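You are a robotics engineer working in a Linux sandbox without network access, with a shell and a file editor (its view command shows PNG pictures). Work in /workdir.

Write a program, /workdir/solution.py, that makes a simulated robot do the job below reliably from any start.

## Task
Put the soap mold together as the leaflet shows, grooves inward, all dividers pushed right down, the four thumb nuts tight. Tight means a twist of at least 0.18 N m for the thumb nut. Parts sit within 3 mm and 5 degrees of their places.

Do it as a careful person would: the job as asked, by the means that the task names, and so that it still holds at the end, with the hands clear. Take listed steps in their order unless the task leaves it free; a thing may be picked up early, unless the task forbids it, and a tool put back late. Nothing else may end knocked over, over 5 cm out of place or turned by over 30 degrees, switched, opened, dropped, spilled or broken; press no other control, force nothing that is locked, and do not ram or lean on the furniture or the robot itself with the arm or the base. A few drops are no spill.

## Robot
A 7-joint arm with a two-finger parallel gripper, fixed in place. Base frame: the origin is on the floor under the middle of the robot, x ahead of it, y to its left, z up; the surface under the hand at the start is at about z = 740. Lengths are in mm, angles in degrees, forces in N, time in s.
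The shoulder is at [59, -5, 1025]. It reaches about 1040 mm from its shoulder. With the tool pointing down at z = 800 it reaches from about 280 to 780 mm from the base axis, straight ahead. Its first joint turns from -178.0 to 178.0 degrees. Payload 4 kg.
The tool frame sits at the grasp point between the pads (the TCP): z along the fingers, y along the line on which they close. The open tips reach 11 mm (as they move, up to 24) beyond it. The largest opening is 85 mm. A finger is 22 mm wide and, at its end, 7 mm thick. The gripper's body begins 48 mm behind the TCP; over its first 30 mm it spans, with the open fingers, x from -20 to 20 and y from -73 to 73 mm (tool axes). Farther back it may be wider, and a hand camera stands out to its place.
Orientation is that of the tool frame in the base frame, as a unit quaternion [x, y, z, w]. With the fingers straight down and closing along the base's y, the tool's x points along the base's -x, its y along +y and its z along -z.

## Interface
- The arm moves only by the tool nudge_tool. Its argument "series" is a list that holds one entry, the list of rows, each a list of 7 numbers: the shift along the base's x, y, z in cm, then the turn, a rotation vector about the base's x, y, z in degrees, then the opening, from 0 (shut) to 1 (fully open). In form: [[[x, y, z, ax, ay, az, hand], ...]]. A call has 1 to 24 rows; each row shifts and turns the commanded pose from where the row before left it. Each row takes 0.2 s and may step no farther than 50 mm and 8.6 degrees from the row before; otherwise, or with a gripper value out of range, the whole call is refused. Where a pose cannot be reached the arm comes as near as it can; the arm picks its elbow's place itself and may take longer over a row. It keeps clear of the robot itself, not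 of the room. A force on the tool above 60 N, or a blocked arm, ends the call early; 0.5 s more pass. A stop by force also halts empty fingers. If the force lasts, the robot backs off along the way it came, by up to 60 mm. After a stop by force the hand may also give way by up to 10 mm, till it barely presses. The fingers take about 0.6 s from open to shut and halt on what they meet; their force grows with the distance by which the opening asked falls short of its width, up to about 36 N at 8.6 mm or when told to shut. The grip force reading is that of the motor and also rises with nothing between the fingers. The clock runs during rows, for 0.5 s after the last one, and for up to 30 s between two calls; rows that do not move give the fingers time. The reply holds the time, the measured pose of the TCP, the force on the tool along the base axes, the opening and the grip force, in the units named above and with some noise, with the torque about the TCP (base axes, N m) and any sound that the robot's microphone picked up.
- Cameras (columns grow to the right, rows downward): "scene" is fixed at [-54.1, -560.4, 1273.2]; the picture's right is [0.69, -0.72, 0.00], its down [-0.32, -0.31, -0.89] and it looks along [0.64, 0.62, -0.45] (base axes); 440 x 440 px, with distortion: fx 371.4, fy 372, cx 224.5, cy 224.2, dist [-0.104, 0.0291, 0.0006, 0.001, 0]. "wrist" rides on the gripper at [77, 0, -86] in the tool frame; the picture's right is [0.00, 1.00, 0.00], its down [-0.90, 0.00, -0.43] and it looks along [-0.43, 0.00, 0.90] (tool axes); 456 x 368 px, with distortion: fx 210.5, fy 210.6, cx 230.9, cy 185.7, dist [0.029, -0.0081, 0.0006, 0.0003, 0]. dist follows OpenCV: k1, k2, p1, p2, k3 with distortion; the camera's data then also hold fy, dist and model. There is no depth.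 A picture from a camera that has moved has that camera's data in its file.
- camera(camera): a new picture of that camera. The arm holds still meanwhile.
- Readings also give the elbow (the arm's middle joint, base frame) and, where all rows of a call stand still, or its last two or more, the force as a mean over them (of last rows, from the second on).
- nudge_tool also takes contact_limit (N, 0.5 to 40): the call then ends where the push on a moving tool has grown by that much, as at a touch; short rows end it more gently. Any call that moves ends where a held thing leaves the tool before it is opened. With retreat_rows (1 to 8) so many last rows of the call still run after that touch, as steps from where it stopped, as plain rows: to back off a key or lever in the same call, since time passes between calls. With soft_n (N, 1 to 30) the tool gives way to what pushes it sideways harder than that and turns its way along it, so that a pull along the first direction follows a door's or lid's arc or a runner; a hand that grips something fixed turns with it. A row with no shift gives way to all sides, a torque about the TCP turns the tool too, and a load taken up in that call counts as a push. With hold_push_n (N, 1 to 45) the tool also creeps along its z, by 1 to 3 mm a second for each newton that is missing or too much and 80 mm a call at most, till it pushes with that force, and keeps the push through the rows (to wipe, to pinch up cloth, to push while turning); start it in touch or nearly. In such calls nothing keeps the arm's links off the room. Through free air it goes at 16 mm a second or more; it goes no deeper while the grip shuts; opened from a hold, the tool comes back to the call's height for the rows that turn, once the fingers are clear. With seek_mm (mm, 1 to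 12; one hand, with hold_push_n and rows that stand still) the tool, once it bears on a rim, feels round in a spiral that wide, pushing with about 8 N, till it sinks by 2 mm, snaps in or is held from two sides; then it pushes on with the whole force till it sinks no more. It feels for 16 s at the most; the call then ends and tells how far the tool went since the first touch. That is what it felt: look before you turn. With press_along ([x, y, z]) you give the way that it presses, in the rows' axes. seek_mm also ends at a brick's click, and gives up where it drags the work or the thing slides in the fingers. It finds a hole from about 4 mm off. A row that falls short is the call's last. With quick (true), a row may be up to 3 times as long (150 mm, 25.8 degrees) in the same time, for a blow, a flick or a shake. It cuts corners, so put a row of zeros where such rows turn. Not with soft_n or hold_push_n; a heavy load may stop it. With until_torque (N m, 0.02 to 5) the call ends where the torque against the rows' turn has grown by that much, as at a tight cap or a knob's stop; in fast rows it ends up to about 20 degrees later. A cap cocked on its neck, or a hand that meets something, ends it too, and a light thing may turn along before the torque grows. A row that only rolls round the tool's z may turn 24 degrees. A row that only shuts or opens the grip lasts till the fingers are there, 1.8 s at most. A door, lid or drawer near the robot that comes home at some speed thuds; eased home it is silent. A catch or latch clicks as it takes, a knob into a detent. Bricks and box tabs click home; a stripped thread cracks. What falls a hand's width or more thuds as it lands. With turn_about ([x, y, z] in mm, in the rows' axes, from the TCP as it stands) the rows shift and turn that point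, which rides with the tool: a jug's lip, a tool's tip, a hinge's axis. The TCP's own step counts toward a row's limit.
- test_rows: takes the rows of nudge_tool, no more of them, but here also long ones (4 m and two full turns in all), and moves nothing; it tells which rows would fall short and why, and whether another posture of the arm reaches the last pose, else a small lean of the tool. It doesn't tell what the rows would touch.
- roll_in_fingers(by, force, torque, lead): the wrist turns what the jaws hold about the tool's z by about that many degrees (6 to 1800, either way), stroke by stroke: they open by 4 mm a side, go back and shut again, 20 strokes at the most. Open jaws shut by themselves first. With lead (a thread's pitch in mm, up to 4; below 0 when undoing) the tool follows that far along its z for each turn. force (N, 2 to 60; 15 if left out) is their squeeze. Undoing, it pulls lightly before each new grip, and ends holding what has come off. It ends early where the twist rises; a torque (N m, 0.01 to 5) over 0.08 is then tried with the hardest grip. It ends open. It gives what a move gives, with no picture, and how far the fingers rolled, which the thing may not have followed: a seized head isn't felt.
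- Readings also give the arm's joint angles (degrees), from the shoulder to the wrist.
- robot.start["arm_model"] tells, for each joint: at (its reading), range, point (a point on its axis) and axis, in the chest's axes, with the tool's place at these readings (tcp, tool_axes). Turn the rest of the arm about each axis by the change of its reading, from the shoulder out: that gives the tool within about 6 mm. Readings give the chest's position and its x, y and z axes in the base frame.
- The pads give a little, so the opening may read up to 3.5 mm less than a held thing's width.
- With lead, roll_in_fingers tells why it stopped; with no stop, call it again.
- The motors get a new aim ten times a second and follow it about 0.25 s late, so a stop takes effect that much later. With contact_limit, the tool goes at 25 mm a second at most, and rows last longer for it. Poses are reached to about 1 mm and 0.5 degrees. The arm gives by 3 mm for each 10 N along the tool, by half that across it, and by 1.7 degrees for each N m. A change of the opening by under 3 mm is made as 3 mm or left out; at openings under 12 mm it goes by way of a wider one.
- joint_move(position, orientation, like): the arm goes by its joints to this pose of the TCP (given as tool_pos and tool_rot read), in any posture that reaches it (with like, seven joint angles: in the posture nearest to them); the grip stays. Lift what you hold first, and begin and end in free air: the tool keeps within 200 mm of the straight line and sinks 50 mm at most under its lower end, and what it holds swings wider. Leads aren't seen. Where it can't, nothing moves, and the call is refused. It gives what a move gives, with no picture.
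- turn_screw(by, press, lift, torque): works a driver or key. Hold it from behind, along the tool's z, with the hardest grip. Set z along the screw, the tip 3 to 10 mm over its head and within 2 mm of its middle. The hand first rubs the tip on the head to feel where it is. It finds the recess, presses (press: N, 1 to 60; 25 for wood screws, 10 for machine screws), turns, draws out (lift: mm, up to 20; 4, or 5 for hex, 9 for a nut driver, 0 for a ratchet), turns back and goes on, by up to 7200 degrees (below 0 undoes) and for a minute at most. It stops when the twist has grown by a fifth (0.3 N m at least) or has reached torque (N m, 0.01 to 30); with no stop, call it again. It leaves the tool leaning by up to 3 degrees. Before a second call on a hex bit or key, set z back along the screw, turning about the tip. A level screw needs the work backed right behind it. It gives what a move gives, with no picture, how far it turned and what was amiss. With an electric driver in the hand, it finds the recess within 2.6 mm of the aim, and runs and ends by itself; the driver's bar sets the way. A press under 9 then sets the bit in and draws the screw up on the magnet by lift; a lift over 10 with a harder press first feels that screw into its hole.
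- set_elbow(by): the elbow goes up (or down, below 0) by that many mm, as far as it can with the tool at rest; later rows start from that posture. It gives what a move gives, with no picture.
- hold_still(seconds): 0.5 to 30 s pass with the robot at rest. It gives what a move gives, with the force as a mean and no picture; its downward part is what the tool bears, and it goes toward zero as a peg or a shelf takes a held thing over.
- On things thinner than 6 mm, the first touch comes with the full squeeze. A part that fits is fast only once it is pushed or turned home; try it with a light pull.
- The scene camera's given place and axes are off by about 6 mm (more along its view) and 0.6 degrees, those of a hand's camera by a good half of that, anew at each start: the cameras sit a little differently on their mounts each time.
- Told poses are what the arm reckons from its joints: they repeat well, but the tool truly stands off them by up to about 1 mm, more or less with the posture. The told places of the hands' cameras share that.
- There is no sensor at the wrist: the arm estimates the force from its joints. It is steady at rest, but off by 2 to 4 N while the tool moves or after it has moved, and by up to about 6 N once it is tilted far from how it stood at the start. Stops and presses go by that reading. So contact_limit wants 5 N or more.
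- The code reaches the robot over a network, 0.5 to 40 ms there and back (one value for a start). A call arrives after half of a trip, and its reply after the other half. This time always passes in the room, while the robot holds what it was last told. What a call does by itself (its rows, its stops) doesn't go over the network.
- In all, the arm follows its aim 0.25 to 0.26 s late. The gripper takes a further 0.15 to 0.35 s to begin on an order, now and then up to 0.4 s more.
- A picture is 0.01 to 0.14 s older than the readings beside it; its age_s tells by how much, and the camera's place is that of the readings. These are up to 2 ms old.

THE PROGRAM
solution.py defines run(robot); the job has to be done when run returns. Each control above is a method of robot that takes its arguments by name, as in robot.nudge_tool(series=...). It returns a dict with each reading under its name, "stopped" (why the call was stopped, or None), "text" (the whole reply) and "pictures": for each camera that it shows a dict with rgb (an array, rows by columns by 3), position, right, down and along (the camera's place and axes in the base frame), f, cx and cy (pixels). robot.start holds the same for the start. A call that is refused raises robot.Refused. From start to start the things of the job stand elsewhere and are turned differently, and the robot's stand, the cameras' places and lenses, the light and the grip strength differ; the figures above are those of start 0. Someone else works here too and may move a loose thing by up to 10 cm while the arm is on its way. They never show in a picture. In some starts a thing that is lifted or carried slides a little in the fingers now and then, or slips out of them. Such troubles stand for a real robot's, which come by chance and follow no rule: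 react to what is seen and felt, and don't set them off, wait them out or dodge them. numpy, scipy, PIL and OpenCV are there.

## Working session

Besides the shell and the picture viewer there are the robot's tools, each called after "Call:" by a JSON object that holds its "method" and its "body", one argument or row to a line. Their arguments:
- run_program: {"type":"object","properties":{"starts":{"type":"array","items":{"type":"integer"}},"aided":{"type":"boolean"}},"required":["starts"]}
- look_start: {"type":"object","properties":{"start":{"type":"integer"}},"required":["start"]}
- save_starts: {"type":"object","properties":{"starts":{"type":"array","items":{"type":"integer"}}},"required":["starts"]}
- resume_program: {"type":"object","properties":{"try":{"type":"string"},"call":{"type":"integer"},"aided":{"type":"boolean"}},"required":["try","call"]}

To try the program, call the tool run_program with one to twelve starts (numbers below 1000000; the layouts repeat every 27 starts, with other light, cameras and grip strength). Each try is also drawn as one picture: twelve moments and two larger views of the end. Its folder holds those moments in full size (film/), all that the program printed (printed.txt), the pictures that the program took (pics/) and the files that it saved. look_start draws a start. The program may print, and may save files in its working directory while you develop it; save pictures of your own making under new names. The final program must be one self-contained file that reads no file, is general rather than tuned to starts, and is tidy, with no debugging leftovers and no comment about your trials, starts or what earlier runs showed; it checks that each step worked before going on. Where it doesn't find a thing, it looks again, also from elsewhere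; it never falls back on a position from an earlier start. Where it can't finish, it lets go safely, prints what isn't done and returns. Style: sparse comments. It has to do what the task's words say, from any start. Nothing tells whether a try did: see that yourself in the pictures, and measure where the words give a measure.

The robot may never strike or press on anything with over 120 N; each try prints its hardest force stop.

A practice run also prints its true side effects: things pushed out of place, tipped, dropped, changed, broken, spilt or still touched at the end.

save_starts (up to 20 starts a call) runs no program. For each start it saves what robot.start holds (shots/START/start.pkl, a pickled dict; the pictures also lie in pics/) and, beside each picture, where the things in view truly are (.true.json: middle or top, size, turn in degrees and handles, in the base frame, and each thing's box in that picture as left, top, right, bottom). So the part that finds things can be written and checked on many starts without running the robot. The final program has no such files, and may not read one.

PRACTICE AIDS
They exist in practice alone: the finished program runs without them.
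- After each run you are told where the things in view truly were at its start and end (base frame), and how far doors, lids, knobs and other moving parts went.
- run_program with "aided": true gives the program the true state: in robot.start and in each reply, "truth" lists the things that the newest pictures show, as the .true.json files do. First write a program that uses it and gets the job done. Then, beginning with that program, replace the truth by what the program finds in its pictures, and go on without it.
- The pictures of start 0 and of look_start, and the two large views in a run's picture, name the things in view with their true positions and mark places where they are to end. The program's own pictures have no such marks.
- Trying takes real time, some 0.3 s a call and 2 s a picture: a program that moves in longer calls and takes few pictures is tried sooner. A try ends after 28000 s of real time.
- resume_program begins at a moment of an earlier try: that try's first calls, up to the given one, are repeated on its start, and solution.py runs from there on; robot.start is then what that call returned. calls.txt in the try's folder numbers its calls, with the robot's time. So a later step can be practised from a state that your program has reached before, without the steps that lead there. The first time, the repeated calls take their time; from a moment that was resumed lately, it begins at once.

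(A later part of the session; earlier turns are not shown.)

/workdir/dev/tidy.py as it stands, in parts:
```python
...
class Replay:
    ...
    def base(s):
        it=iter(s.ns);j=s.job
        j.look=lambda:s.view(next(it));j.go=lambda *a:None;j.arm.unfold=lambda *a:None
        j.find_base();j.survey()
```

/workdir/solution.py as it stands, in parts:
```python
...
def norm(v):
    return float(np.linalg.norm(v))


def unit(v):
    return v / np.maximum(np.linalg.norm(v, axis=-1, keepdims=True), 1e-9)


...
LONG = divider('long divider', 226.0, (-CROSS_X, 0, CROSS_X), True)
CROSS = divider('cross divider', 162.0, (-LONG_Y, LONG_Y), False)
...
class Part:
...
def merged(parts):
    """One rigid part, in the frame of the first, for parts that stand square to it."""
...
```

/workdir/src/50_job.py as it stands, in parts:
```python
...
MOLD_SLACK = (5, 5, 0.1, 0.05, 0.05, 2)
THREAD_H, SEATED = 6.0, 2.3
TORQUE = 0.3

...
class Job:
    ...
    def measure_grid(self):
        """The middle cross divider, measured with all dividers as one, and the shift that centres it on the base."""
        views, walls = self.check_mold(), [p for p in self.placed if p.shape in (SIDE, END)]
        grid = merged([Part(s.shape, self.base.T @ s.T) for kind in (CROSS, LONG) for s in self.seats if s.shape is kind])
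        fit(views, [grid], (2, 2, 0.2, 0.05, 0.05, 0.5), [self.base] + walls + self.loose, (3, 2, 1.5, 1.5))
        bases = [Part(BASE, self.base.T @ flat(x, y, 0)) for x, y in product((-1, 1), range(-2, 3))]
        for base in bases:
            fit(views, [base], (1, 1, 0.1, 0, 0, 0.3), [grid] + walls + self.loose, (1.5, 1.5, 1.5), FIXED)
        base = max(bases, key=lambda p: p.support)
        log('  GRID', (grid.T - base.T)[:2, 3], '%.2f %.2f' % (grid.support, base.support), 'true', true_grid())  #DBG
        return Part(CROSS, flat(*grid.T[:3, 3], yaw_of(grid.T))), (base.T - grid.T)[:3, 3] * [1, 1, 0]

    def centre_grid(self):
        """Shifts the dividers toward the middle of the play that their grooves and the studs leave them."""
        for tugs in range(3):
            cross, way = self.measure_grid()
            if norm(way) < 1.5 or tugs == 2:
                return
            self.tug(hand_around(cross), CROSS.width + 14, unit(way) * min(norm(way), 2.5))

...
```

```bash
cd /workdir; python3 - <<'E'
p='src/50_job.py'; s=open(p).read()
def sub(a,b):
    global s
    assert s.count(a)==1,(a,s.count(a)); s=s.replace(a,b)
sub("""        grid = merged([Part(s.shape, self.base.T @ s.T) for kind in (CROSS, LONG) for s in self.seats if s.shape is kind])
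""","""        grid = merged([Part(kind, self.base.T @ s.T) for kind in (CROSS, LONG) for s in self.seats if s.shape is kind])
""")
sub("unit(way) * min(norm(way), 2.5))","unit(way) * (min(norm(way), 2.5) + ARM_GIVE))")
sub("THREAD_H, SEATED = 6.0, 2.3\n","THREAD_H, SEATED, ARM_GIVE = 6.0, 2.3, 0.7\n")
open(p,'w').write(s)
E
dev/final.sh; awk 'length>120{print FILENAME": "FNR": "length}' solution.py; python3 -m pyflakes solution.py 2>&1 | head; python3 - <<'E'
import ast,re,collections
s=open('/workdir/solution.py').read(); t=ast.parse(s)
defs=[n.name for n in ast.walk(t) if isinstance(n,(ast.FunctionDef,ast.ClassDef))]
for n in t.body:
    if isinstance(n,ast.Assign):
        for x in n.targets:
            defs+=[y.id for y in ast.walk(x) if isinstance(y,ast.Name)]
print([d for d in defs if len(re.findall(r'\b'+d+r'\b',s))<2])
print([l for l in s.split('\n') if '#' in l])
print(re.findall(r'print\(.*',s), re.findall(r'open\(.*',s))
E
diff dev/final_044.py solution.py; md5sum solution.py; cp solution.py dev/final_046.py; rm -rf src_046; cp -r src src_046
```

```text
423:# log(green / red), log(blue / green), least and greatest brightness; a batten looks paler where it glares
771:            lights = [np.log(view.colours(apply(rival.T, notch), scene) + 5).mean(1) for notch in part.shape.notches]
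  2248  14735 111877 solution.py
python3.13: No module named pyflakes
['run']
['# ---------------------------------------------------------------- shapes', "# A part's origin is the middle of its underside; x runs along it and its grooves face +y.", "# in the frame of the board's top, whose y points away from the robot", '# ---------------------------------------------------------------- edge fitting', '# ---------------------------------------------------------------- searching', '# log(green / red), log(blue / green), least and greatest brightness; a batten looks paler where it glares', '# rough height of the top of a loose part, and how loosely it may lie (mm and degrees)', '    # blur takes about a millimetre off a patch', '# ---------------------------------------------------------------- arm', '# ---------------------------------------------------------------- grasps and viewpoints', '# half width and thickness of a finger from this far behind its tip', '# distances behind the TCP and radii of balls that enclose the wrist', "# the hand's pose in a part's frame before and after the pads have squared the part, and the opening that it needs", '# ---------------------------------------------------------------- the mold', '# offsets (along the part, away from the blocked tip; across it) that are tried in turn', '# offsets through which a tip is swung on a rim until it drops in', '    # ------------------------------------------------------------ moving and looking', '    # ------------------------------------------------------------ picking and laying down', '        # the pads square the part and set it in the middle; only in their plane is it as it was seen', '    # ------------------------------------------------------------ seating', '    # ------------------------------------------------------------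 nuts', '    # ------------------------------------------------------------ steps']
["print(f'Trying again ({seat.shape.name}): {error}.')", "print('The mold is assembled and its four nuts are tight.')", 'print(f\'Stopped: {error}. Not done: {", ".join(job.undone())}.\')'] []
1152c1152
< THREAD_H, SEATED = 6.0, 2.3
---
> THREAD_H, SEATED, ARM_GIVE = 6.0, 2.3, 0.7
1155a1156,1161
> def hand_around(part, offset=0.0):
>     """The upright hand around a standing part, turned the way that suits the wrist."""
>     hands = [part.T @ grasp(part.shape, offset, side, 0, 22) for side in (0, 180)]
>     return min(hands, key=lambda T: abs(lean_and_roll(T)[1]))
> 
> 
1626,1627c1632
<         hands = [self.seats[0].part.T @ grasp(SIDE, CROSS_X / 2, side, 0, 22) for side in (0, 180)]
<         return min(hands, key=lambda T: abs(lean_and_roll(T)[1]))
---
>         return hand_around(self.seats[0].part, CROSS_X / 2)
1737c1742
<         arm, swept = self.arm, Part(BASE, self.base.T @ pose(way))
---
>         swept = Part(BASE, self.base.T @ pose(way))
1744c1749,1756
<         T, arm.asked = self.mold_hand(), SIDE.width + 18
---
>         moved = self.tug(self.mold_hand(), SIDE.width + 18, self.base.T[:3, :3] @ (way + 5 * unit(way)))
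>         self.shift_mold(shifted(self.base.T, moved))
>         self.check_mold()
> 
>     def tug(self, T, opening, way):
>         """Grips a placed part at T, shifts it level and lets go; gives how far the hand went."""
>         arm = self.arm
>         arm.asked = opening
1747c1759
<             raise Trouble('the fingers met something beside the near side')
---
>             raise Trouble('the fingers met something in the mold')
1750,1751c1762,1763
<         arm.slide(self.base.T[:3, :3] @ (way + 5 * unit(way)), step=6)
<         self.shift_mold(shifted(self.base.T, (arm.T - start)[:3, 3] * [1, 1, 0]))
---
>         arm.slide(way, step=6)
>         moved = (arm.T - start)[:3, 3] * [1, 1, 0]
1753c1765
<         arm.grip(SIDE.width + 18)
---
>         arm.grip(opening)
1755c1767
<         self.check_mold()
---
>         return moved
2033a2046,2064
>     def measure_grid(self):
>         """The middle cross divider, measured with all dividers as one, and the shift that centres it on the base."""
>         views, walls = self.check_mold(), [p for p in self.placed if p.shape in (SIDE, END)]
>         grid = merged([Part(kind, self.base.T @ s.T) for kind in (CROSS, LONG) for s in self.seats if s.shape is kind])
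>         fit(views, [grid], (2, 2, 0.2, 0.05, 0.05, 0.5), [self.base] + walls + self.loose, (3, 2, 1.5, 1.5))
>         bases = [Part(BASE, self.base.T @ flat(x, y, 0)) for x, y in product((-1, 1), range(-2, 3))]
>         for base in bases:
>             fit(views, [base], (1, 1, 0.1, 0, 0, 0.3), [grid] + walls + self.loose, (1.5, 1.5, 1.5), FIXED)
>         base = max(bases, key=lambda p: p.support)
>         return Part(CROSS, flat(*grid.T[:3, 3], yaw_of(grid.T))), (base.T - grid.T)[:3, 3] * [1, 1, 0]
> 
>     def centre_grid(self):
>         """Shifts the dividers toward the middle of the play that their grooves and the studs leave them."""
>         for tugs in range(3):
>             cross, way = self.measure_grid()
>             if norm(way) < 1.5 or tugs == 2:
>                 return
>             self.tug(hand_around(cross), CROSS.width + 14, unit(way) * (min(norm(way), 2.5) + ARM_GIVE))
> 
2145a2177,2178
>         if seat.shape is CROSS and all(s.part for s in self.seats if s.shape is CROSS):
>             self.centre_grid()
2186a2220
>                 print(f'Trying again ({seat.shape.name}): {error}.')
312da50f6778148f82cf23f932046017  solution.py
```

Call:
{"method": "run_program", "body": {
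  "starts": [71,72,73,74,75,76,77,78,79,80,81,82]
}}

```text
start 71: the program ran to its end; ended at 1773 s after 813 calls; force stops 0; side effects: none; picture: runs/046_start71/film.png
truly, at the start (base frame, mm): mold base middle [600.0, 146.0, 793.0], turned -90.0 degrees; grooved side middle [565.0, 346.0, 771.0], turned 180.0 degrees; mold end middle [565.0, 456.0, 771.0], turned 180.0 degrees; long divider middle [565.0, -54.0, 771.0], turned 0.0 degrees; clamp batten middle [498.0, 622.0, 745.0], turned -98.0 degrees; grooved side middle [565.0, 401.0, 771.0], turned 0.0 degrees; mold end middle [565.0, 501.0, 771.0], turned 0.0 degrees; long divider middle [565.0, -92.0, 771.0], turned 0.0 degrees; clamp batten middle [593.0, -329.0, 752.0], turned 147.0 degrees; cross divider middle [565.0, -130.0, 771.0], turned 0.0 degrees; cross divider middle [565.0, -168.0, 771.0], turned 0.0 degrees; cross divider middle [565.0, -206.0, 771.0], turned 0.0 degrees; thumb nut middle [418.0, 290.0, 756.0], turned -133.0 degrees; thumb nut middle [385.0, 184.0, 750.0], turned -116.0 degrees; thumb nut middle [414.0, 117.0, 756.0], turned -159.0 degrees; thumb nut middle [458.0, 47.0, 756.0], turned 35.0 degrees
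truly, at the end (base frame, mm): mold base middle [600.0, 147.0, 793.0], turned -90.0 degrees; grooved side middle [507.0, 147.0, 789.0], turned -90.0 degrees; mold end middle [600.0, 262.0, 789.0], turned -180.0 degrees; long divider middle [629.0, 148.0, 789.0], turned 90.0 degrees; clamp batten middle [598.0, 276.0, 817.0], turned -90.0 degrees; grooved side middle [692.0, 148.0, 789.0], turned 90.0 degrees; mold end middle [602.0, 33.0, 789.0], turned 0.0 degrees; long divider middle [573.0, 148.0, 789.0], turned 90.0 degrees; clamp batten middle [599.0, 17.0, 817.0], turned 90.0 degrees; cross divider middle [601.0, 147.0, 789.0], turned 0.0 degrees; cross divider middle [600.0, 203.0, 789.0], turned 0.0 degrees; cross divider middle [601.0, 92.0, 789.0], turned 0.0 degrees; thumb nut middle [507.0, 276.0, 829.0], turned -138.0 degrees; thumb nut middle [508.0, 18.0, 829.0], turned -148.0 degrees; thumb nut middle [691.0, 276.0, 829.0], turned -172.0 degrees; thumb nut middle [692.0, 18.0, 829.0], turned 0.0 degrees
The mold is assembled and its four nuts are tight.

start 72: the program ran to its end; ended at 1934 s after 858 calls; force stops 0; side effects: none; picture: runs/046_start72/film.png
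truly, at the start (base frame, mm): mold base middle [618.0, 122.0, 793.0], turned 89.0 degrees; grooved side middle [565.0, 346.0, 771.0], turned 180.0 degrees; mold end middle [565.0, 456.0, 771.0], turned 180.0 degrees; long divider middle [565.0, -54.0, 771.0], turned 0.0 degrees; clamp batten middle [642.0, 613.0, 751.0], turned 118.0 degrees; grooved side middle [565.0, 401.0, 771.0], turned 0.0 degrees; mold end middle [565.0, 501.0, 771.0], turned 0.0 degrees; long divider middle [565.0, -92.0, 771.0], turned 0.0 degrees; clamp batten middle [568.0, -327.0, 751.0], turned -53.0 degrees; cross divider middle [565.0, -130.0, 771.0], turned 0.0 degrees; cross divider middle [565.0, -168.0, 771.0], turned 0.0 degrees; cross divider middle [565.0, -206.0, 771.0], turned 0.0 degrees; thumb nut middle [385.0, 203.0, 750.0], turned -152.0 degrees; thumb nut middle [409.0, 154.0, 756.0], turned -177.0 degrees; thumb nut middle [424.0, 87.0, 756.0], turned -143.0 degrees; thumb nut middle [432.0, 30.0, 756.0], turned 110.0 degrees
truly, at the end (base frame, mm): mold base middle [599.0, 124.0, 793.0], turned 88.0 degrees; grooved side middle [507.0, 128.0, 789.0], turned -92.0 degrees; mold end middle [603.0, 240.0, 789.0], turned 178.0 degrees; long divider middle [626.0, 124.0, 789.0], turned 88.0 degrees; clamp batten middle [602.0, 252.0, 817.0], turned 88.0 degrees; grooved side middle [692.0, 121.0, 789.0], turned 88.0 degrees; mold end middle [595.0, 9.0, 789.0], turned -2.0 degrees; long divider middle [570.0, 126.0, 789.0], turned 88.0 degrees; clamp batten middle [595.0, -6.0, 817.0], turned -92.0 degrees; cross divider middle [598.0, 125.0, 789.0], turned -2.0 degrees; cross divider middle [601.0, 181.0, 789.0], turned -2.0 degrees; cross divider middle [597.0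, 69.0, 789.0], turned -2.0 degrees; thumb nut middle [511.0, 255.0, 829.0], turned -162.0 degrees; thumb nut middle [695.0, 250.0, 829.0], turned 169.0 degrees; thumb nut middle [504.0, -2.0, 829.0], turned 179.0 degrees; thumb nut middle [688.0, -8.0, 829.0], turned 76.0 degrees
The mold is assembled and its four nuts are tight.

start 73: the program ran to its end; ended at 1907 s after 882 calls; force stops 0; side effects: none; picture: runs/046_start73/film.png
truly, at the start (base frame, mm): mold base middle [600.0, 96.0, 793.0], turned -90.0 degrees; grooved side middle [565.0, 296.0, 771.0], turned 180.0 degrees; mold end middle [565.0, 406.0, 771.0], turned 180.0 degrees; long divider middle [565.0, -104.0, 771.0], turned 0.0 degrees; clamp batten middle [592.0, 530.0, 754.0], turned -87.0 degrees; grooved side middle [565.0, 351.0, 771.0], turned 0.0 degrees; mold end middle [565.0, 451.0, 771.0], turned 0.0 degrees; long divider middle [565.0, -142.0, 771.0], turned 0.0 degrees; clamp batten middle [555.0, -402.0, 750.0], turned 131.0 degrees; cross divider middle [565.0, -180.0, 771.0], turned 0.0 degrees; cross divider middle [565.0, -218.0, 771.0], turned 0.0 degrees; cross divider middle [565.0, -256.0, 771.0], turned 0.0 degrees; thumb nut middle [385.0, 277.0, 749.0], turned -158.0 degrees; thumb nut middle [386.0, 126.0, 752.0], turned -42.0 degrees; thumb nut middle [466.0, 109.0, 756.0], turned 165.0 degrees; thumb nut middle [419.0, -18.0, 756.0], turned 81.0 degrees
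truly, at the end (base frame, mm): mold base middle [601.0, 96.0, 793.0], turned -90.0 degrees; grooved side middle [508.0, 97.0, 789.0], turned -90.0 degrees; mold end middle [599.0, 213.0, 789.0], turned -180.0 degrees; long divider middle [629.0, 97.0, 789.0], turned 91.0 degrees; clamp batten middle [599.0, 225.0, 817.0], turned -90.0 degrees; grooved side middle [694.0, 98.0, 789.0], turned 90.0 degrees; mold end middle [603.0, -18.0, 789.0], turned 0.0 degrees; long divider middle [573.0, 97.0, 789.0], turned 91.0 degrees; clamp batten middle [602.0, -33.0, 817.0], turned 90.0 degrees; cross divider middle [601.0, 96.0, 789.0], turned 1.0 degrees; cross divider middle [600.0, 153.0, 789.0], turned 1.0 degrees; cross divider middle [602.0, 41.0, 789.0], turned 1.0 degrees; thumb nut middle [692.0, 226.0, 829.0], turned 30.0 degrees; thumb nut middle [509.0, -33.0, 829.0], turned -18.0 degrees; thumb nut middle [508.0, 225.0, 829.0], turned 139.0 degrees; thumb nut middle [693.0, -32.0, 829.0], turned 28.0 degrees
The mold is assembled and its four nuts are tight.

start 74: the program ran to its end; ended at 1951 s after 912 calls; force stops 0; side effects: none; picture: runs/046_start74/film.png
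truly, at the start (base frame, mm): mold base middle [700.0, 146.0, 793.0], turned -90.0 degrees; grooved side middle [665.0, 346.0, 771.0], turned 180.0 degrees; mold end middle [665.0, 456.0, 771.0], turned 180.0 degrees; long divider middle [665.0, -54.0, 771.0], turned 0.0 degrees; clamp batten middle [724.0, 619.0, 752.0], turned 147.0 degrees; grooved side middle [665.0, 401.0, 771.0], turned 0.0 degrees; mold end middle [665.0, 501.0, 771.0], turned 0.0 degrees; long divider middle [665.0, -92.0, 771.0], turned 0.0 degrees; clamp batten middle [608.0, -322.0, 752.0], turned 148.0 degrees; cross divider middle [665.0, -130.0, 771.0], turned 0.0 degrees; cross divider middle [665.0, -168.0, 771.0], turned 0.0 degrees; cross divider middle [665.0, -206.0, 771.0], turned 0.0 degrees; thumb nut middle [540.0, 251.0, 756.0], turned -90.0 degrees; thumb nut middle [524.0, 207.0, 756.0], turned 106.0 degrees; thumb nut middle [483.0, 152.0, 749.0], turned -12.0 degrees; thumb nut middle [498.0, 76.0, 756.0], turned -153.0 degrees
truly, at the end (base frame, mm): mold base middle [606.0, 146.0, 793.0], turned -90.0 degrees; grooved side middle [514.0, 145.0, 789.0], turned -90.0 degrees; mold end middle [606.0, 261.0, 789.0], turned -180.0 degrees; long divider middle [633.0, 146.0, 789.0], turned 90.0 degrees; clamp batten middle [607.0, 276.0, 817.0], turned 90.0 degrees; grooved side middle [698.0, 147.0, 789.0], turned 90.0 degrees; mold end middle [605.0, 31.0, 789.0], turned 0.0 degrees; long divider middle [577.0, 146.0, 789.0], turned 90.0 degrees; clamp batten middle [606.0, 17.0, 817.0], turned 90.0 degrees; cross divider middle [605.0, 146.0, 789.0], turned 0.0 degrees; cross divider middle [605.0, 202.0, 789.0], turned 0.0 degrees; cross divider middle [605.0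, 90.0, 789.0], turned 0.0 degrees; thumb nut middle [698.0, 275.0, 829.0], turned -136.0 degrees; thumb nut middle [514.0, 275.0, 829.0], turned 143.0 degrees; thumb nut middle [514.0, 17.0, 829.0], turned -66.0 degrees; thumb nut middle [698.0, 17.0, 829.0], turned 158.0 degrees
Trying again (nut): the nut is not where it was.
The mold is assembled and its four nuts are tight.

start 75: the program ran to its end; ended at 1831 s after 827 calls; force stops 0; side effects: none; picture: runs/046_start75/film.png
truly, at the start (base frame, mm): mold base middle [644.0, 93.0, 793.0], turned -90.0 degrees; grooved side middle [566.0, 299.0, 771.0], turned 6.0 degrees; mold end middle [610.0, 403.0, 771.0], turned 180.0 degrees; long divider middle [608.0, -107.0, 771.0], turned 0.0 degrees; clamp batten middle [651.0, 508.0, 754.0], turned -78.0 degrees; grooved side middle [610.0, 348.0, 771.0], turned 0.0 degrees; mold end middle [610.0, 448.0, 771.0], turned 0.0 degrees; long divider middle [608.0, -145.0, 771.0], turned 0.0 degrees; clamp batten middle [524.0, -324.0, 754.0], turned -108.0 degrees; cross divider middle [608.0, -183.0, 771.0], turned 0.0 degrees; cross divider middle [608.0, -221.0, 771.0], turned 0.0 degrees; cross divider middle [607.0, -259.0, 771.0], turned 0.0 degrees; thumb nut middle [457.0, 219.0, 756.0], turned 117.0 degrees; thumb nut middle [485.0, 169.0, 756.0], turned -31.0 degrees; thumb nut middle [445.0, 81.0, 756.0], turned -79.0 degrees; thumb nut middle [504.0, 58.0, 756.0], turned 176.0 degrees
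truly, at the end (base frame, mm): mold base middle [632.0, 93.0, 793.0], turned -90.0 degrees; grooved side middle [539.0, 92.0, 789.0], turned -90.0 degrees; mold end middle [633.0, 208.0, 789.0], turned -180.0 degrees; long divider middle [661.0, 93.0, 789.0], turned 90.0 degrees; clamp batten middle [632.0, 221.0, 817.0], turned -90.0 degrees; grooved side middle [725.0, 92.0, 789.0], turned 90.0 degrees; mold end middle [633.0, -23.0, 789.0], turned 0.0 degrees; long divider middle [605.0, 93.0, 789.0], turned 90.0 degrees; clamp batten middle [633.0, -37.0, 817.0], turned -90.0 degrees; cross divider middle [633.0, 93.0, 789.0], turned 0.0 degrees; cross divider middle [633.0, 148.0, 789.0], turned 0.0 degrees; cross divider middle [633.0, 37.0, 789.0], turned 0.0 degrees; thumb nut middle [724.0, 222.0, 829.0], turned 101.0 degrees; thumb nut middle [540.0, 222.0, 829.0], turned -26.0 degrees; thumb nut middle [540.0, -36.0, 829.0], turned -112.0 degrees; thumb nut middle [724.0, -36.0, 829.0], turned 144.0 degrees
The mold is assembled and its four nuts are tight.

start 76: the program ran to its end; ended at 1921 s after 898 calls; force stops 0; side effects: none; picture: runs/046_start76/film.png
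truly, at the start (base frame, mm): mold base middle [600.0, 96.0, 793.0], turned -90.0 degrees; grooved side middle [565.0, 296.0, 771.0], turned 180.0 degrees; mold end middle [565.0, 406.0, 771.0], turned 180.0 degrees; long divider middle [565.0, -104.0, 771.0], turned 0.0 degrees; clamp batten middle [624.0, 573.0, 750.0], turned 73.0 degrees; grooved side middle [565.0, 351.0, 771.0], turned 0.0 degrees; mold end middle [565.0, 451.0, 771.0], turned 0.0 degrees; long divider middle [565.0, -142.0, 771.0], turned 0.0 degrees; clamp batten middle [543.0, -402.0, 745.0], turned 102.0 degrees; cross divider middle [565.0, -180.0, 771.0], turned 0.0 degrees; cross divider middle [565.0, -218.0, 771.0], turned 0.0 degrees; cross divider middle [565.0, -256.0, 771.0], turned 0.0 degrees; thumb nut middle [379.0, 213.0, 753.0], turned -88.0 degrees; thumb nut middle [405.0, 107.0, 756.0], turned -30.0 degrees; thumb nut middle [462.0, 70.0, 756.0], turned 93.0 degrees; thumb nut middle [440.0, 12.0, 756.0], turned -89.0 degrees
truly, at the end (base frame, mm): mold base middle [600.0, 98.0, 793.0], turned -91.0 degrees; grooved side middle [507.0, 100.0, 789.0], turned -91.0 degrees; mold end middle [602.0, 213.0, 789.0], turned 179.0 degrees; long divider middle [629.0, 98.0, 789.0], turned 89.0 degrees; clamp batten middle [602.0, 227.0, 817.0], turned 89.0 degrees; grooved side middle [693.0, 98.0, 789.0], turned 89.0 degrees; mold end middle [599.0, -16.0, 789.0], turned -1.0 degrees; long divider middle [573.0, 99.0, 789.0], turned 89.0 degrees; clamp batten middle [599.0, -32.0, 817.0], turned 89.0 degrees; cross divider middle [601.0, 98.0, 789.0], turned -1.0 degrees; cross divider middle [602.0, 155.0, 789.0], turned -1.0 degrees; cross divider middle [600.0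, 43.0, 789.0], turned -1.0 degrees; thumb nut middle [510.0, 228.0, 829.0], turned 50.0 degrees; thumb nut middle [694.0, 226.0, 829.0], turned -57.0 degrees; thumb nut middle [691.0, -32.0, 829.0], turned 44.0 degrees; thumb nut middle [507.0, -30.0, 829.0], turned -140.0 degrees
Trying again (cross divider): a part slipped out of the fingers.
Trying again (batten): a part slipped out of the fingers.
The mold is assembled and its four nuts are tight.

start 77: the program ran to its end; ended at 1787 s after 817 calls; force stops 0; side effects: none; picture: runs/046_start77/film.png
truly, at the start (base frame, mm): mold base middle [600.0, 146.0, 793.0], turned -90.0 degrees; grooved side middle [565.0, 346.0, 771.0], turned -180.0 degrees; mold end middle [565.0, 456.0, 771.0], turned 180.0 degrees; long divider middle [565.0, -54.0, 771.0], turned 0.0 degrees; clamp batten middle [596.0, 554.0, 754.0], turned -93.0 degrees; grooved side middle [565.0, 401.0, 771.0], turned 0.0 degrees; mold end middle [565.0, 501.0, 771.0], turned 0.0 degrees; long divider middle [565.0, -92.0, 771.0], turned 0.0 degrees; clamp batten middle [552.0, -292.0, 754.0], turned 110.0 degrees; cross divider middle [565.0, -130.0, 771.0], turned 0.0 degrees; cross divider middle [565.0, -168.0, 771.0], turned 0.0 degrees; cross divider middle [565.0, -206.0, 771.0], turned 0.0 degrees; thumb nut middle [385.0, 183.0, 750.0], turned -104.0 degrees; thumb nut middle [463.0, 163.0, 756.0], turned 5.0 degrees; thumb nut middle [440.0, 111.0, 756.0], turned -90.0 degrees; thumb nut middle [427.0, 59.0, 756.0], turned -164.0 degrees
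truly, at the end (base frame, mm): mold base middle [601.0, 146.0, 793.0], turned -90.0 degrees; grooved side middle [508.0, 145.0, 789.0], turned -90.0 degrees; mold end middle [601.0, 260.0, 789.0], turned 180.0 degrees; long divider middle [629.0, 145.0, 789.0], turned 90.0 degrees; clamp batten middle [601.0, 276.0, 817.0], turned -90.0 degrees; grooved side middle [694.0, 145.0, 789.0], turned 90.0 degrees; mold end middle [602.0, 31.0, 789.0], turned 0.0 degrees; long divider middle [573.0, 146.0, 789.0], turned 90.0 degrees; clamp batten middle [601.0, 16.0, 817.0], turned 90.0 degrees; cross divider middle [601.0, 146.0, 789.0], turned 0.0 degrees; cross divider middle [601.0, 201.0, 789.0], turned 0.0 degrees; cross divider middle [602.0, 89.0, 789.0], turned 0.0 degrees; thumb nut middle [509.0, 17.0, 829.0], turned -147.0 degrees; thumb nut middle [510.0, 275.0, 829.0], turned 1.0 degrees; thumb nut middle [694.0, 274.0, 829.0], turned -104.0 degrees; thumb nut middle [693.0, 16.0, 829.0], turned 166.0 degrees
The mold is assembled and its four nuts are tight.

start 78: the program ran to its end; ended at 1870 s after 846 calls; force stops 0; side effects: none; picture: runs/046_start78/film.png
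truly, at the start (base frame, mm): mold base middle [713.0, 68.0, 793.0], turned -90.0 degrees; grooved side middle [678.0, 268.0, 771.0], turned -180.0 degrees; mold end middle [678.0, 378.0, 771.0], turned -180.0 degrees; long divider middle [678.0, -132.0, 771.0], turned 0.0 degrees; clamp batten middle [757.0, 558.0, 745.0], turned -87.0 degrees; grooved side middle [642.0, 338.0, 771.0], turned -4.0 degrees; mold end middle [678.0, 423.0, 771.0], turned 0.0 degrees; long divider middle [678.0, -170.0, 771.0], turned 0.0 degrees; clamp batten middle [675.0, -396.0, 752.0], turned 51.0 degrees; cross divider middle [678.0, -208.0, 771.0], turned 0.0 degrees; cross divider middle [678.0, -246.0, 771.0], turned 0.0 degrees; cross divider middle [678.0, -284.0, 771.0], turned 0.0 degrees; thumb nut middle [480.0, 185.0, 747.0], turned -57.0 degrees; thumb nut middle [565.0, 111.0, 756.0], turned 82.0 degrees; thumb nut middle [544.0, 8.0, 756.0], turned 21.0 degrees; thumb nut middle [484.0, -23.0, 747.0], turned -91.0 degrees
truly, at the end (base frame, mm): mold base middle [641.0, 70.0, 793.0], turned -90.0 degrees; grooved side middle [548.0, 70.0, 789.0], turned -90.0 degrees; mold end middle [642.0, 186.0, 789.0], turned -180.0 degrees; long divider middle [670.0, 70.0, 789.0], turned 90.0 degrees; clamp batten middle [640.0, 200.0, 817.0], turned -90.0 degrees; grooved side middle [734.0, 71.0, 789.0], turned 90.0 degrees; mold end middle [643.0, -45.0, 789.0], turned 0.0 degrees; long divider middle [614.0, 70.0, 789.0], turned 90.0 degrees; clamp batten middle [640.0, -60.0, 817.0], turned 90.0 degrees; cross divider middle [642.0, 70.0, 789.0], turned 0.0 degrees; cross divider middle [642.0, 126.0, 789.0], turned 0.0 degrees; cross divider middle [642.0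, 14.0, 789.0], turned 0.0 degrees; thumb nut middle [733.0, 199.0, 829.0], turned -94.0 degrees; thumb nut middle [549.0, 199.0, 829.0], turned 113.0 degrees; thumb nut middle [733.0, -59.0, 829.0], turned -34.0 degrees; thumb nut middle [549.0, -59.0, 829.0], turned -148.0 degrees
The mold is assembled and its four nuts are tight.

start 79: the program ran to its end; ended at 1807 s after 828 calls; force stops 0; side effects: none; picture: runs/046_start79/film.png
truly, at the start (base frame, mm): mold base middle [604.0, 119.0, 793.0], turned -90.0 degrees; grooved side middle [568.0, 319.0, 771.0], turned -180.0 degrees; mold end middle [567.0, 429.0, 771.0], turned -180.0 degrees; long divider middle [570.0, -81.0, 771.0], turned 0.0 degrees; clamp batten middle [630.0, 534.0, 754.0], turned -87.0 degrees; grooved side middle [567.0, 374.0, 771.0], turned 0.0 degrees; mold end middle [567.0, 474.0, 771.0], turned 0.0 degrees; long divider middle [570.0, -119.0, 771.0], turned 0.0 degrees; clamp batten middle [503.0, -386.0, 745.0], turned 105.0 degrees; cross divider middle [570.0, -157.0, 771.0], turned 0.0 degrees; cross divider middle [571.0, -195.0, 771.0], turned 0.0 degrees; cross divider middle [571.0, -233.0, 771.0], turned 0.0 degrees; thumb nut middle [389.0, 191.0, 750.0], turned -99.0 degrees; thumb nut middle [444.0, 153.0, 756.0], turned -90.0 degrees; thumb nut middle [429.0, 109.0, 756.0], turned 14.0 degrees; thumb nut middle [391.0, 52.0, 752.0], turned 70.0 degrees
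truly, at the end (base frame, mm): mold base middle [606.0, 119.0, 793.0], turned -90.0 degrees; grooved side middle [513.0, 118.0, 789.0], turned -90.0 degrees; mold end middle [604.0, 233.0, 789.0], turned -180.0 degrees; long divider middle [634.0, 119.0, 789.0], turned 91.0 degrees; clamp batten middle [605.0, 249.0, 817.0], turned -90.0 degrees; grooved side middle [698.0, 119.0, 789.0], turned 90.0 degrees; mold end middle [607.0, 3.0, 789.0], turned 0.0 degrees; long divider middle [578.0, 119.0, 789.0], turned 91.0 degrees; clamp batten middle [607.0, -9.0, 817.0], turned 90.0 degrees; cross divider middle [606.0, 119.0, 789.0], turned 0.0 degrees; cross divider middle [605.0, 175.0, 789.0], turned 0.0 degrees; cross divider middle [606.0, 63.0, 789.0], turned 0.0 degrees; thumb nut middle [697.0, 248.0, 829.0], turned -124.0 degrees; thumb nut middle [513.0, 248.0, 829.0], turned -115.0 degrees; thumb nut middle [698.0, -10.0, 829.0], turned -10.0 degrees; thumb nut middle [514.0, -10.0, 829.0], turned -9.0 degrees
truly, parts that move: stock room door lever turns from 0 (shut) to 40 (open) degrees: -0 at the start, -0 to -0 on the way, -0 at the end
The mold is assembled and its four nuts are tight.

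start 80: the program ran to its end; ended at 1857 s after 864 calls; force stops 0; side effects: none; picture: runs/046_start80/film.png
truly, at the start (base frame, mm): mold base middle [661.0, 111.0, 793.0], turned -91.0 degrees; grooved side middle [628.0, 311.0, 771.0], turned 179.0 degrees; mold end middle [629.0, 421.0, 771.0], turned 179.0 degrees; long divider middle [624.0, -89.0, 771.0], turned -1.0 degrees; clamp batten middle [627.0, 573.0, 750.0], turned 79.0 degrees; grooved side middle [628.0, 366.0, 771.0], turned -1.0 degrees; mold end middle [629.0, 466.0, 771.0], turned -1.0 degrees; long divider middle [624.0, -127.0, 771.0], turned -1.0 degrees; clamp batten middle [566.0, -363.0, 745.0], turned -81.0 degrees; cross divider middle [623.0, -165.0, 771.0], turned -1.0 degrees; cross divider middle [623.0, -203.0, 771.0], turned -1.0 degrees; cross divider middle [623.0, -241.0, 771.0], turned -1.0 degrees; thumb nut middle [506.0, 239.0, 756.0], turned -88.0 degrees; thumb nut middle [507.0, 116.0, 756.0], turned -78.0 degrees; thumb nut middle [441.0, 77.0, 747.0], turned -63.0 degrees; thumb nut middle [483.0, -7.0, 756.0], turned -13.0 degrees
truly, at the end (base frame, mm): mold base middle [623.0, 112.0, 793.0], turned -91.0 degrees; grooved side middle [530.0, 113.0, 789.0], turned -91.0 degrees; mold end middle [626.0, 227.0, 789.0], turned 179.0 degrees; long divider middle [652.0, 112.0, 789.0], turned 89.0 degrees; clamp batten middle [625.0, 241.0, 817.0], turned 89.0 degrees; grooved side middle [715.0, 111.0, 789.0], turned 89.0 degrees; mold end middle [621.0, -3.0, 789.0], turned -1.0 degrees; long divider middle [596.0, 113.0, 789.0], turned 89.0 degrees; clamp batten middle [621.0, -17.0, 817.0], turned -91.0 degrees; cross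 divider middle [624.0, 113.0, 789.0], turned -1.0 degrees; cross divider middle [625.0, 168.0, 789.0], turned -1.0 degrees; cross divider middle [623.0, 56.0, 789.0], turned -1.0 degrees; thumb nut middle [533.0, 242.0, 829.0], turned -103.0 degrees; thumb nut middle [529.0, -16.0, 829.0], turned -123.0 degrees; thumb nut middle [717.0, 239.0, 829.0], turned -90.0 degrees; thumb nut middle [713.0, -19.0, 829.0], turned -63.0 degrees
The mold is assembled and its four nuts are tight.

start 81: the program ran to its end; ended at 1947 s after 908 calls; force stops 0; side effects: none; picture: runs/046_start81/film.png
truly, at the start (base frame, mm): mold base middle [652.0, 142.0, 793.0], turned -89.0 degrees; grooved side middle [614.0, 342.0, 771.0], turned -179.0 degrees; mold end middle [613.0, 452.0, 771.0], turned -179.0 degrees; long divider middle [619.0, -58.0, 771.0], turned 1.0 degrees; clamp batten middle [678.0, 588.0, 753.0], turned -77.0 degrees; grooved side middle [614.0, 397.0, 771.0], turned 1.0 degrees; mold end middle [612.0, 497.0, 771.0], turned 1.0 degrees; long divider middle [620.0, -96.0, 771.0], turned 1.0 degrees; clamp batten middle [556.0, -312.0, 752.0], turned 110.0 degrees; cross divider middle [620.0, -134.0, 771.0], turned 1.0 degrees; cross divider middle [621.0, -172.0, 771.0], turned 1.0 degrees; cross divider middle [621.0, -210.0, 771.0], turned 1.0 degrees; thumb nut middle [503.0, 223.0, 756.0], turned -165.0 degrees; thumb nut middle [517.0, 144.0, 756.0], turned -14.0 degrees; thumb nut middle [475.0, 88.0, 756.0], turned 73.0 degrees; thumb nut middle [493.0, 35.0, 756.0], turned -89.0 degrees
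truly, at the end (base frame, mm): mold base middle [614.0, 143.0, 793.0], turned -91.0 degrees; grooved side middle [521.0, 144.0, 789.0], turned -91.0 degrees; mold end middle [616.0, 258.0, 789.0], turned 180.0 degrees; long divider middle [642.0, 143.0, 789.0], turned 89.0 degrees; clamp batten middle [615.0, 273.0, 817.0], turned -91.0 degrees; grooved side middle [706.0, 142.0, 789.0], turned 89.0 degrees; mold end middle [613.0, 28.0, 789.0], turned 0.0 degrees; long divider middle [586.0, 143.0, 789.0], turned 89.0 degrees; clamp batten middle [611.0, 14.0, 817.0], turned 89.0 degrees; cross divider middle [614.0, 143.0, 789.0], turned -1.0 degrees; cross divider middle [615.0, 199.0, 789.0], turned -1.0 degrees; cross divider middle [614.0, 87.0, 789.0], turned -1.0 degrees; thumb nut middle [523.0, 274.0, 829.0], turned -178.0 degrees; thumb nut middle [707.0, 271.0, 829.0], turned -49.0 degrees; thumb nut middle [704.0, 13.0, 829.0], turned 15.0 degrees; thumb nut middle [520.0, 16.0, 829.0], turned -138.0 degrees
Trying again (long divider): a part slipped out of the fingers.
The mold is assembled and its four nuts are tight.

start 82: the program ran to its end; ended at 1830 s after 852 calls; force stops 0; side effects: none; picture: runs/046_start82/film.png
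truly, at the start (base frame, mm): mold base middle [550.0, 96.0, 793.0], turned -90.0 degrees; grooved side middle [515.0, 296.0, 771.0], turned 180.0 degrees; mold end middle [515.0, 406.0, 771.0], turned 180.0 degrees; long divider middle [515.0, -104.0, 771.0], turned 0.0 degrees; clamp batten middle [570.0, 547.0, 753.0], turned -64.0 degrees; grooved side middle [635.0, 338.0, 771.0], turned 3.0 degrees; mold end middle [515.0, 451.0, 771.0], turned 0.0 degrees; long divider middle [515.0, -142.0, 771.0], turned 0.0 degrees; clamp batten middle [462.0, -298.0, 754.0], turned -88.0 degrees; cross divider middle [515.0, -180.0, 771.0], turned 0.0 degrees; cross divider middle [515.0, -218.0, 771.0], turned 0.0 degrees; cross divider middle [515.0, -256.0, 771.0], turned 0.0 degrees; thumb nut middle [395.0, 173.0, 756.0], turned 83.0 degrees; thumb nut middle [328.0, 154.0, 747.0], turned 157.0 degrees; thumb nut middle [336.0, 88.0, 751.0], turned 168.0 degrees; thumb nut middle [368.0, 39.0, 756.0], turned -115.0 degrees
truly, at the end (base frame, mm): mold base middle [549.0, 97.0, 793.0], turned -90.0 degrees; grooved side middle [457.0, 96.0, 789.0], turned -90.0 degrees; mold end middle [548.0, 211.0, 789.0], turned -180.0 degrees; long divider middle [576.0, 97.0, 789.0], turned 90.0 degrees; clamp batten middle [548.0, 227.0, 817.0], turned -90.0 degrees; grooved side middle [642.0, 97.0, 789.0], turned 90.0 degrees; mold end middle [549.0, -18.0, 789.0], turned 0.0 degrees; long divider middle [520.0, 97.0, 789.0], turned 90.0 degrees; clamp batten middle [549.0, -33.0, 817.0], turned -90.0 degrees; cross divider middle [549.0, 96.0, 789.0], turned 0.0 degrees; cross divider middle [548.0, 153.0, 789.0], turned 0.0 degrees; cross divider middle [549.0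, 41.0, 789.0], turned 0.0 degrees; thumb nut middle [457.0, 226.0, 829.0], turned 75.0 degrees; thumb nut middle [641.0, 226.0, 829.0], turned 140.0 degrees; thumb nut middle [458.0, -32.0, 829.0], turned 70.0 degrees; thumb nut middle [642.0, -32.0, 829.0], turned -155.0 degrees
Trying again (side): the fingers did not get hold of the side.
The mold is assembled and its four nuts are tight.
```

```bash
cd /workdir; cat > /tmp/off2.py <<'E'
import numpy as np
R={71:[(600,147,-90),(507,147),(692,148),(600,262),(602,33),(629,148),(573,148),(598,276),(599,17),(601,147),(600,203),(601,92),(507,276),(508,18),(691,276),(692,18)],
72:[(599,124,-92),(507,128),(692,121),(603,240),(595,9),(626,124),(570,126),(602,252),(595,-6),(598,125),(601,181),(597,69),(511,255),(695,250),(504,-2),(688,-8)],
73:[(601,96,-90),(508,97),(694,98),(599,213),(603,-18),(629,97),(573,97),(599,225),(602,-33),(601,96),(600,153),(602,41),(692,226),(509,-33),(508,225),(693,-32)],
74:[(606,146,-90),(514,145),(698,147),(606,261),(605,31),(633,146),(577,146),(607,276),(606,17),(605,146),(605,202),(605,90),(698,275),(514,275),(514,17),(698,17)],
75:[(632,93,-90),(539,92),(725,92),(633,208),(633,-23),(661,93),(605,93),(632,221),(633,-37),(633,93),(633,148),(633,37),(724,222),(540,222),(540,-36),(724,-36)],
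76:[(600,98,-91),(507,100),(693,98),(602,213),(599,-16),(629,98),(573,99),(602,227),(599,-32),(601,98),(602,155),(600,43),(510,228),(694,226),(691,-32),(507,-30)],
77:[(601,146,-90),(508,145),(694,145),(601,260),(602,31),(629,145),(573,146),(601,276),(601,16),(601,146),(601,201),(602,89),(509,17),(510,275),(694,274),(693,16)],
78:[(641,70,-90),(548,70),(734,71),(642,186),(643,-45),(670,70),(614,70),(640,200),(640,-60),(642,70),(642,126),(642,14),(733,199),(549,199),(733,-59),(549,-59)],
79:[(606,119,-90),(513,118),(698,119),(604,233),(607,3),(634,119),(578,119),(605,249),(607,-9),(606,119),(605,175),(606,63),(697,248),(513,248),(698,-10),(514,-10)],
80:[(623,112,-91),(530,113),(715,111),(626,227),(621,-3),(652,112),(596,113),(625,241),(621,-17),(624,113),(625,168),(623,56),(533,242),(529,-16),(717,239),(713,-19)],
81:[(614,143,-91),(521,144),(706,142),(616,258),(613,28),(642,143),(586,143),(615,273),(611,14),(614,143),(615,199),(614,87),(523,274),(707,271),(704,13),(520,16)],
82:[(549,97,-90),(457,96),(642,97),(548,211),(549,-18),(576,97),(520,97),(548,227),(549,-33),(549,96),(548,153),(549,41),(457,226),(641,226),(458,-32),(642,-32)]}
E
sed -n '/^N=/,$p' /tmp/off.py >> /tmp/off2.py; python3 /tmp/off2.py; md5sum solution.py dev/final_046.py runs/046_start76/solution.py; for s in 74 76 81 82; do echo == $s; cat runs/046_start$s/printed.txt; grep -ciE 'thud' runs/046_start$s/calls.txt; done; head -3 runs/046_start76/calls.txt | cut -c1-200
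```

```text
71 yaw -89.9 max 2.3 [0.6 0.9 0.7 2.3 1.7 1.8 1.3 1.4 1.4 0.5 1.6 0.4 0.2 0.4 0.2]
72 yaw -91.6 max 2.0 [1.7 0.7 1.3 1.2 1.7 2.  1.3 1.2 1.8 1.2 1.4 0.3 0.2 0.6 0.4]
73 yaw -89.7 max 2.0 [1.2 1.8 1.9 2.  0.6 0.8 1.1 0.9 0.6 0.7 1.3 0.2 0.2 0.  0.3]
74 yaw -90.0 max 1.4 [1.  1.  0.  1.  1.  1.  1.4 0.  1.  1.  1.  0.  0.  0.  0. ]
75 yaw -90.0 max 1.4 [1.4 1.4 1.  1.4 1.  1.  1.  1.4 1.  1.4 1.  0.  0.  0.  0. ]
76 yaw -90.7 max 1.7 [1.7 1.2 0.3 1.  0.7 0.9 0.1 1.  0.6 1.4 1.  0.1 0.1 0.1 0.1]
77 yaw -90.3 max 1.7 [1.7 0.6 1.1 1.2 0.6 0.5 1.7 0.6 0.6 0.9 1.  0.2 0.  0.2 0.3]
78 yaw -90.0 max 2.0 [1.  1.4 1.4 2.  1.  1.  1.4 1.4 1.  1.  1.  0.  0.  0.  0. ]
79 yaw -89.9 max 1.7 [1.  0.5 1.7 1.5 0.4 0.4 1.  1.5 0.4 0.5 0.3 0.4 0.4 0.2 0.2]
80 yaw -90.9 max 1.7 [1.  0.8 1.3 0.4 1.3 1.4 0.4 0.4 1.7 1.2 1.  0.  0.1 0.1 0.2]
81 yaw -90.8 max 1.2 [0.9 0.4 1.  1.  0.4 0.9 0.7 1.  0.6 0.8 1.2 0.5 0.3 0.2 0.4]
82 yaw -89.9 max 1.5 [0.9 0.6 1.5 0.7 1.4 1.4 1.5 1.2 1.1 1.3 0.5 0.2 0.2 0.4 0.4]
312da50f6778148f82cf23f932046017  solution.py
312da50f6778148f82cf23f932046017  dev/final_046.py
312da50f6778148f82cf23f932046017  runs/046_start76/solution.py
== 74
Trying again (nut): the nut is not where it was.
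The mold is assembled and its four nuts are tight.
0
== 76
Trying again (cross divider): a part slipped out of the fingers.
Trying again (batten): a part slipped out of the fingers.
The mold is assembled and its four nuts are tight.
0
== 81
Trying again (long divider): a part slipped out of the fingers.
The mold is assembled and its four nuts are tight.
0
== 82
Trying again (side): the fingers did not get hold of the side.
The mold is assembled and its four nuts are tight.
0
1 6.7 s joint_move
2 6.7 s camera
3 8.7 s nudge_tool
```

View /workdir/runs/046_start76/film.png

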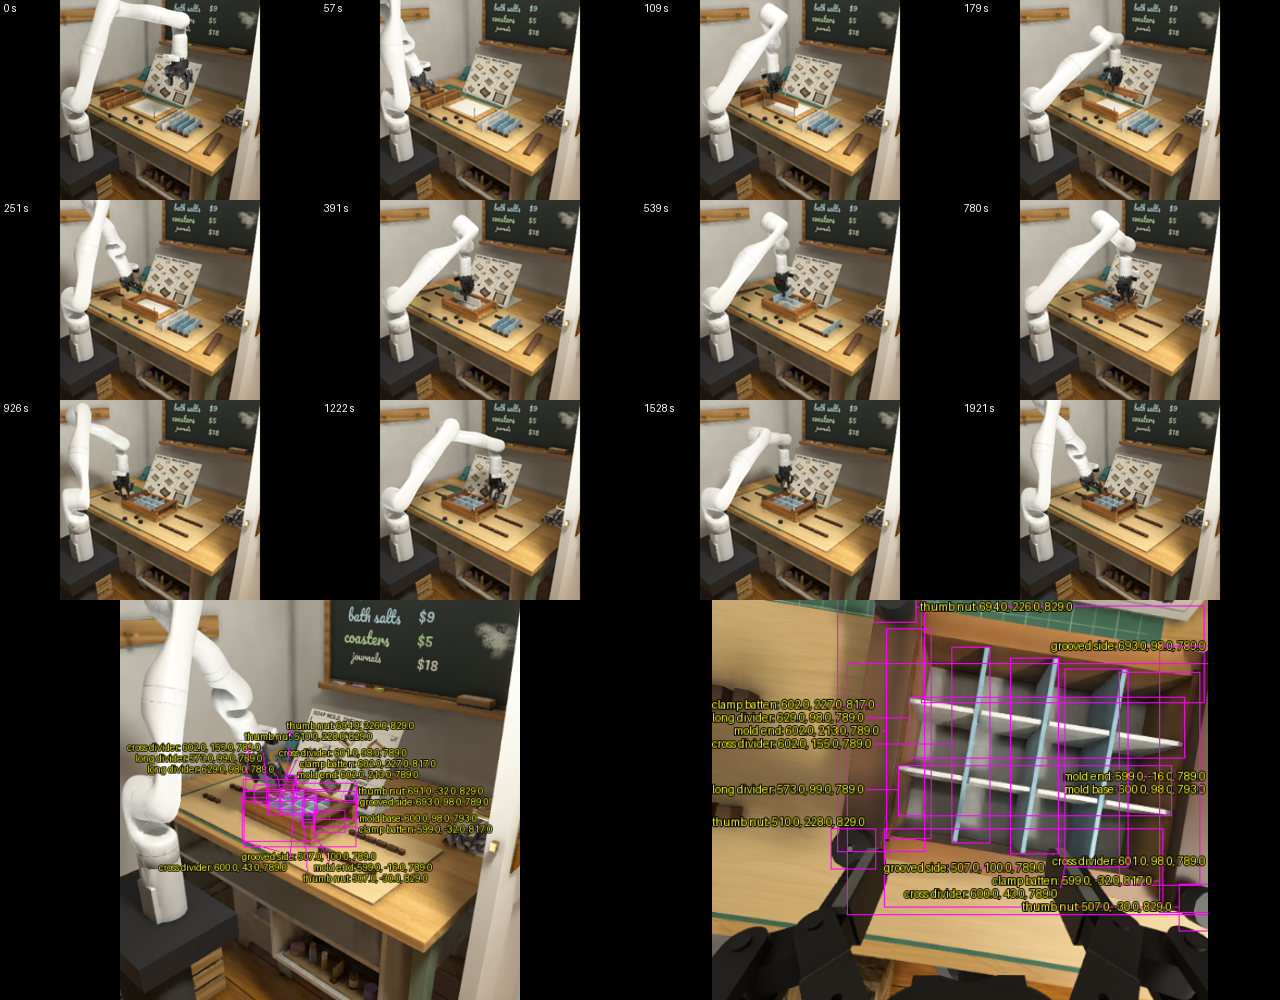

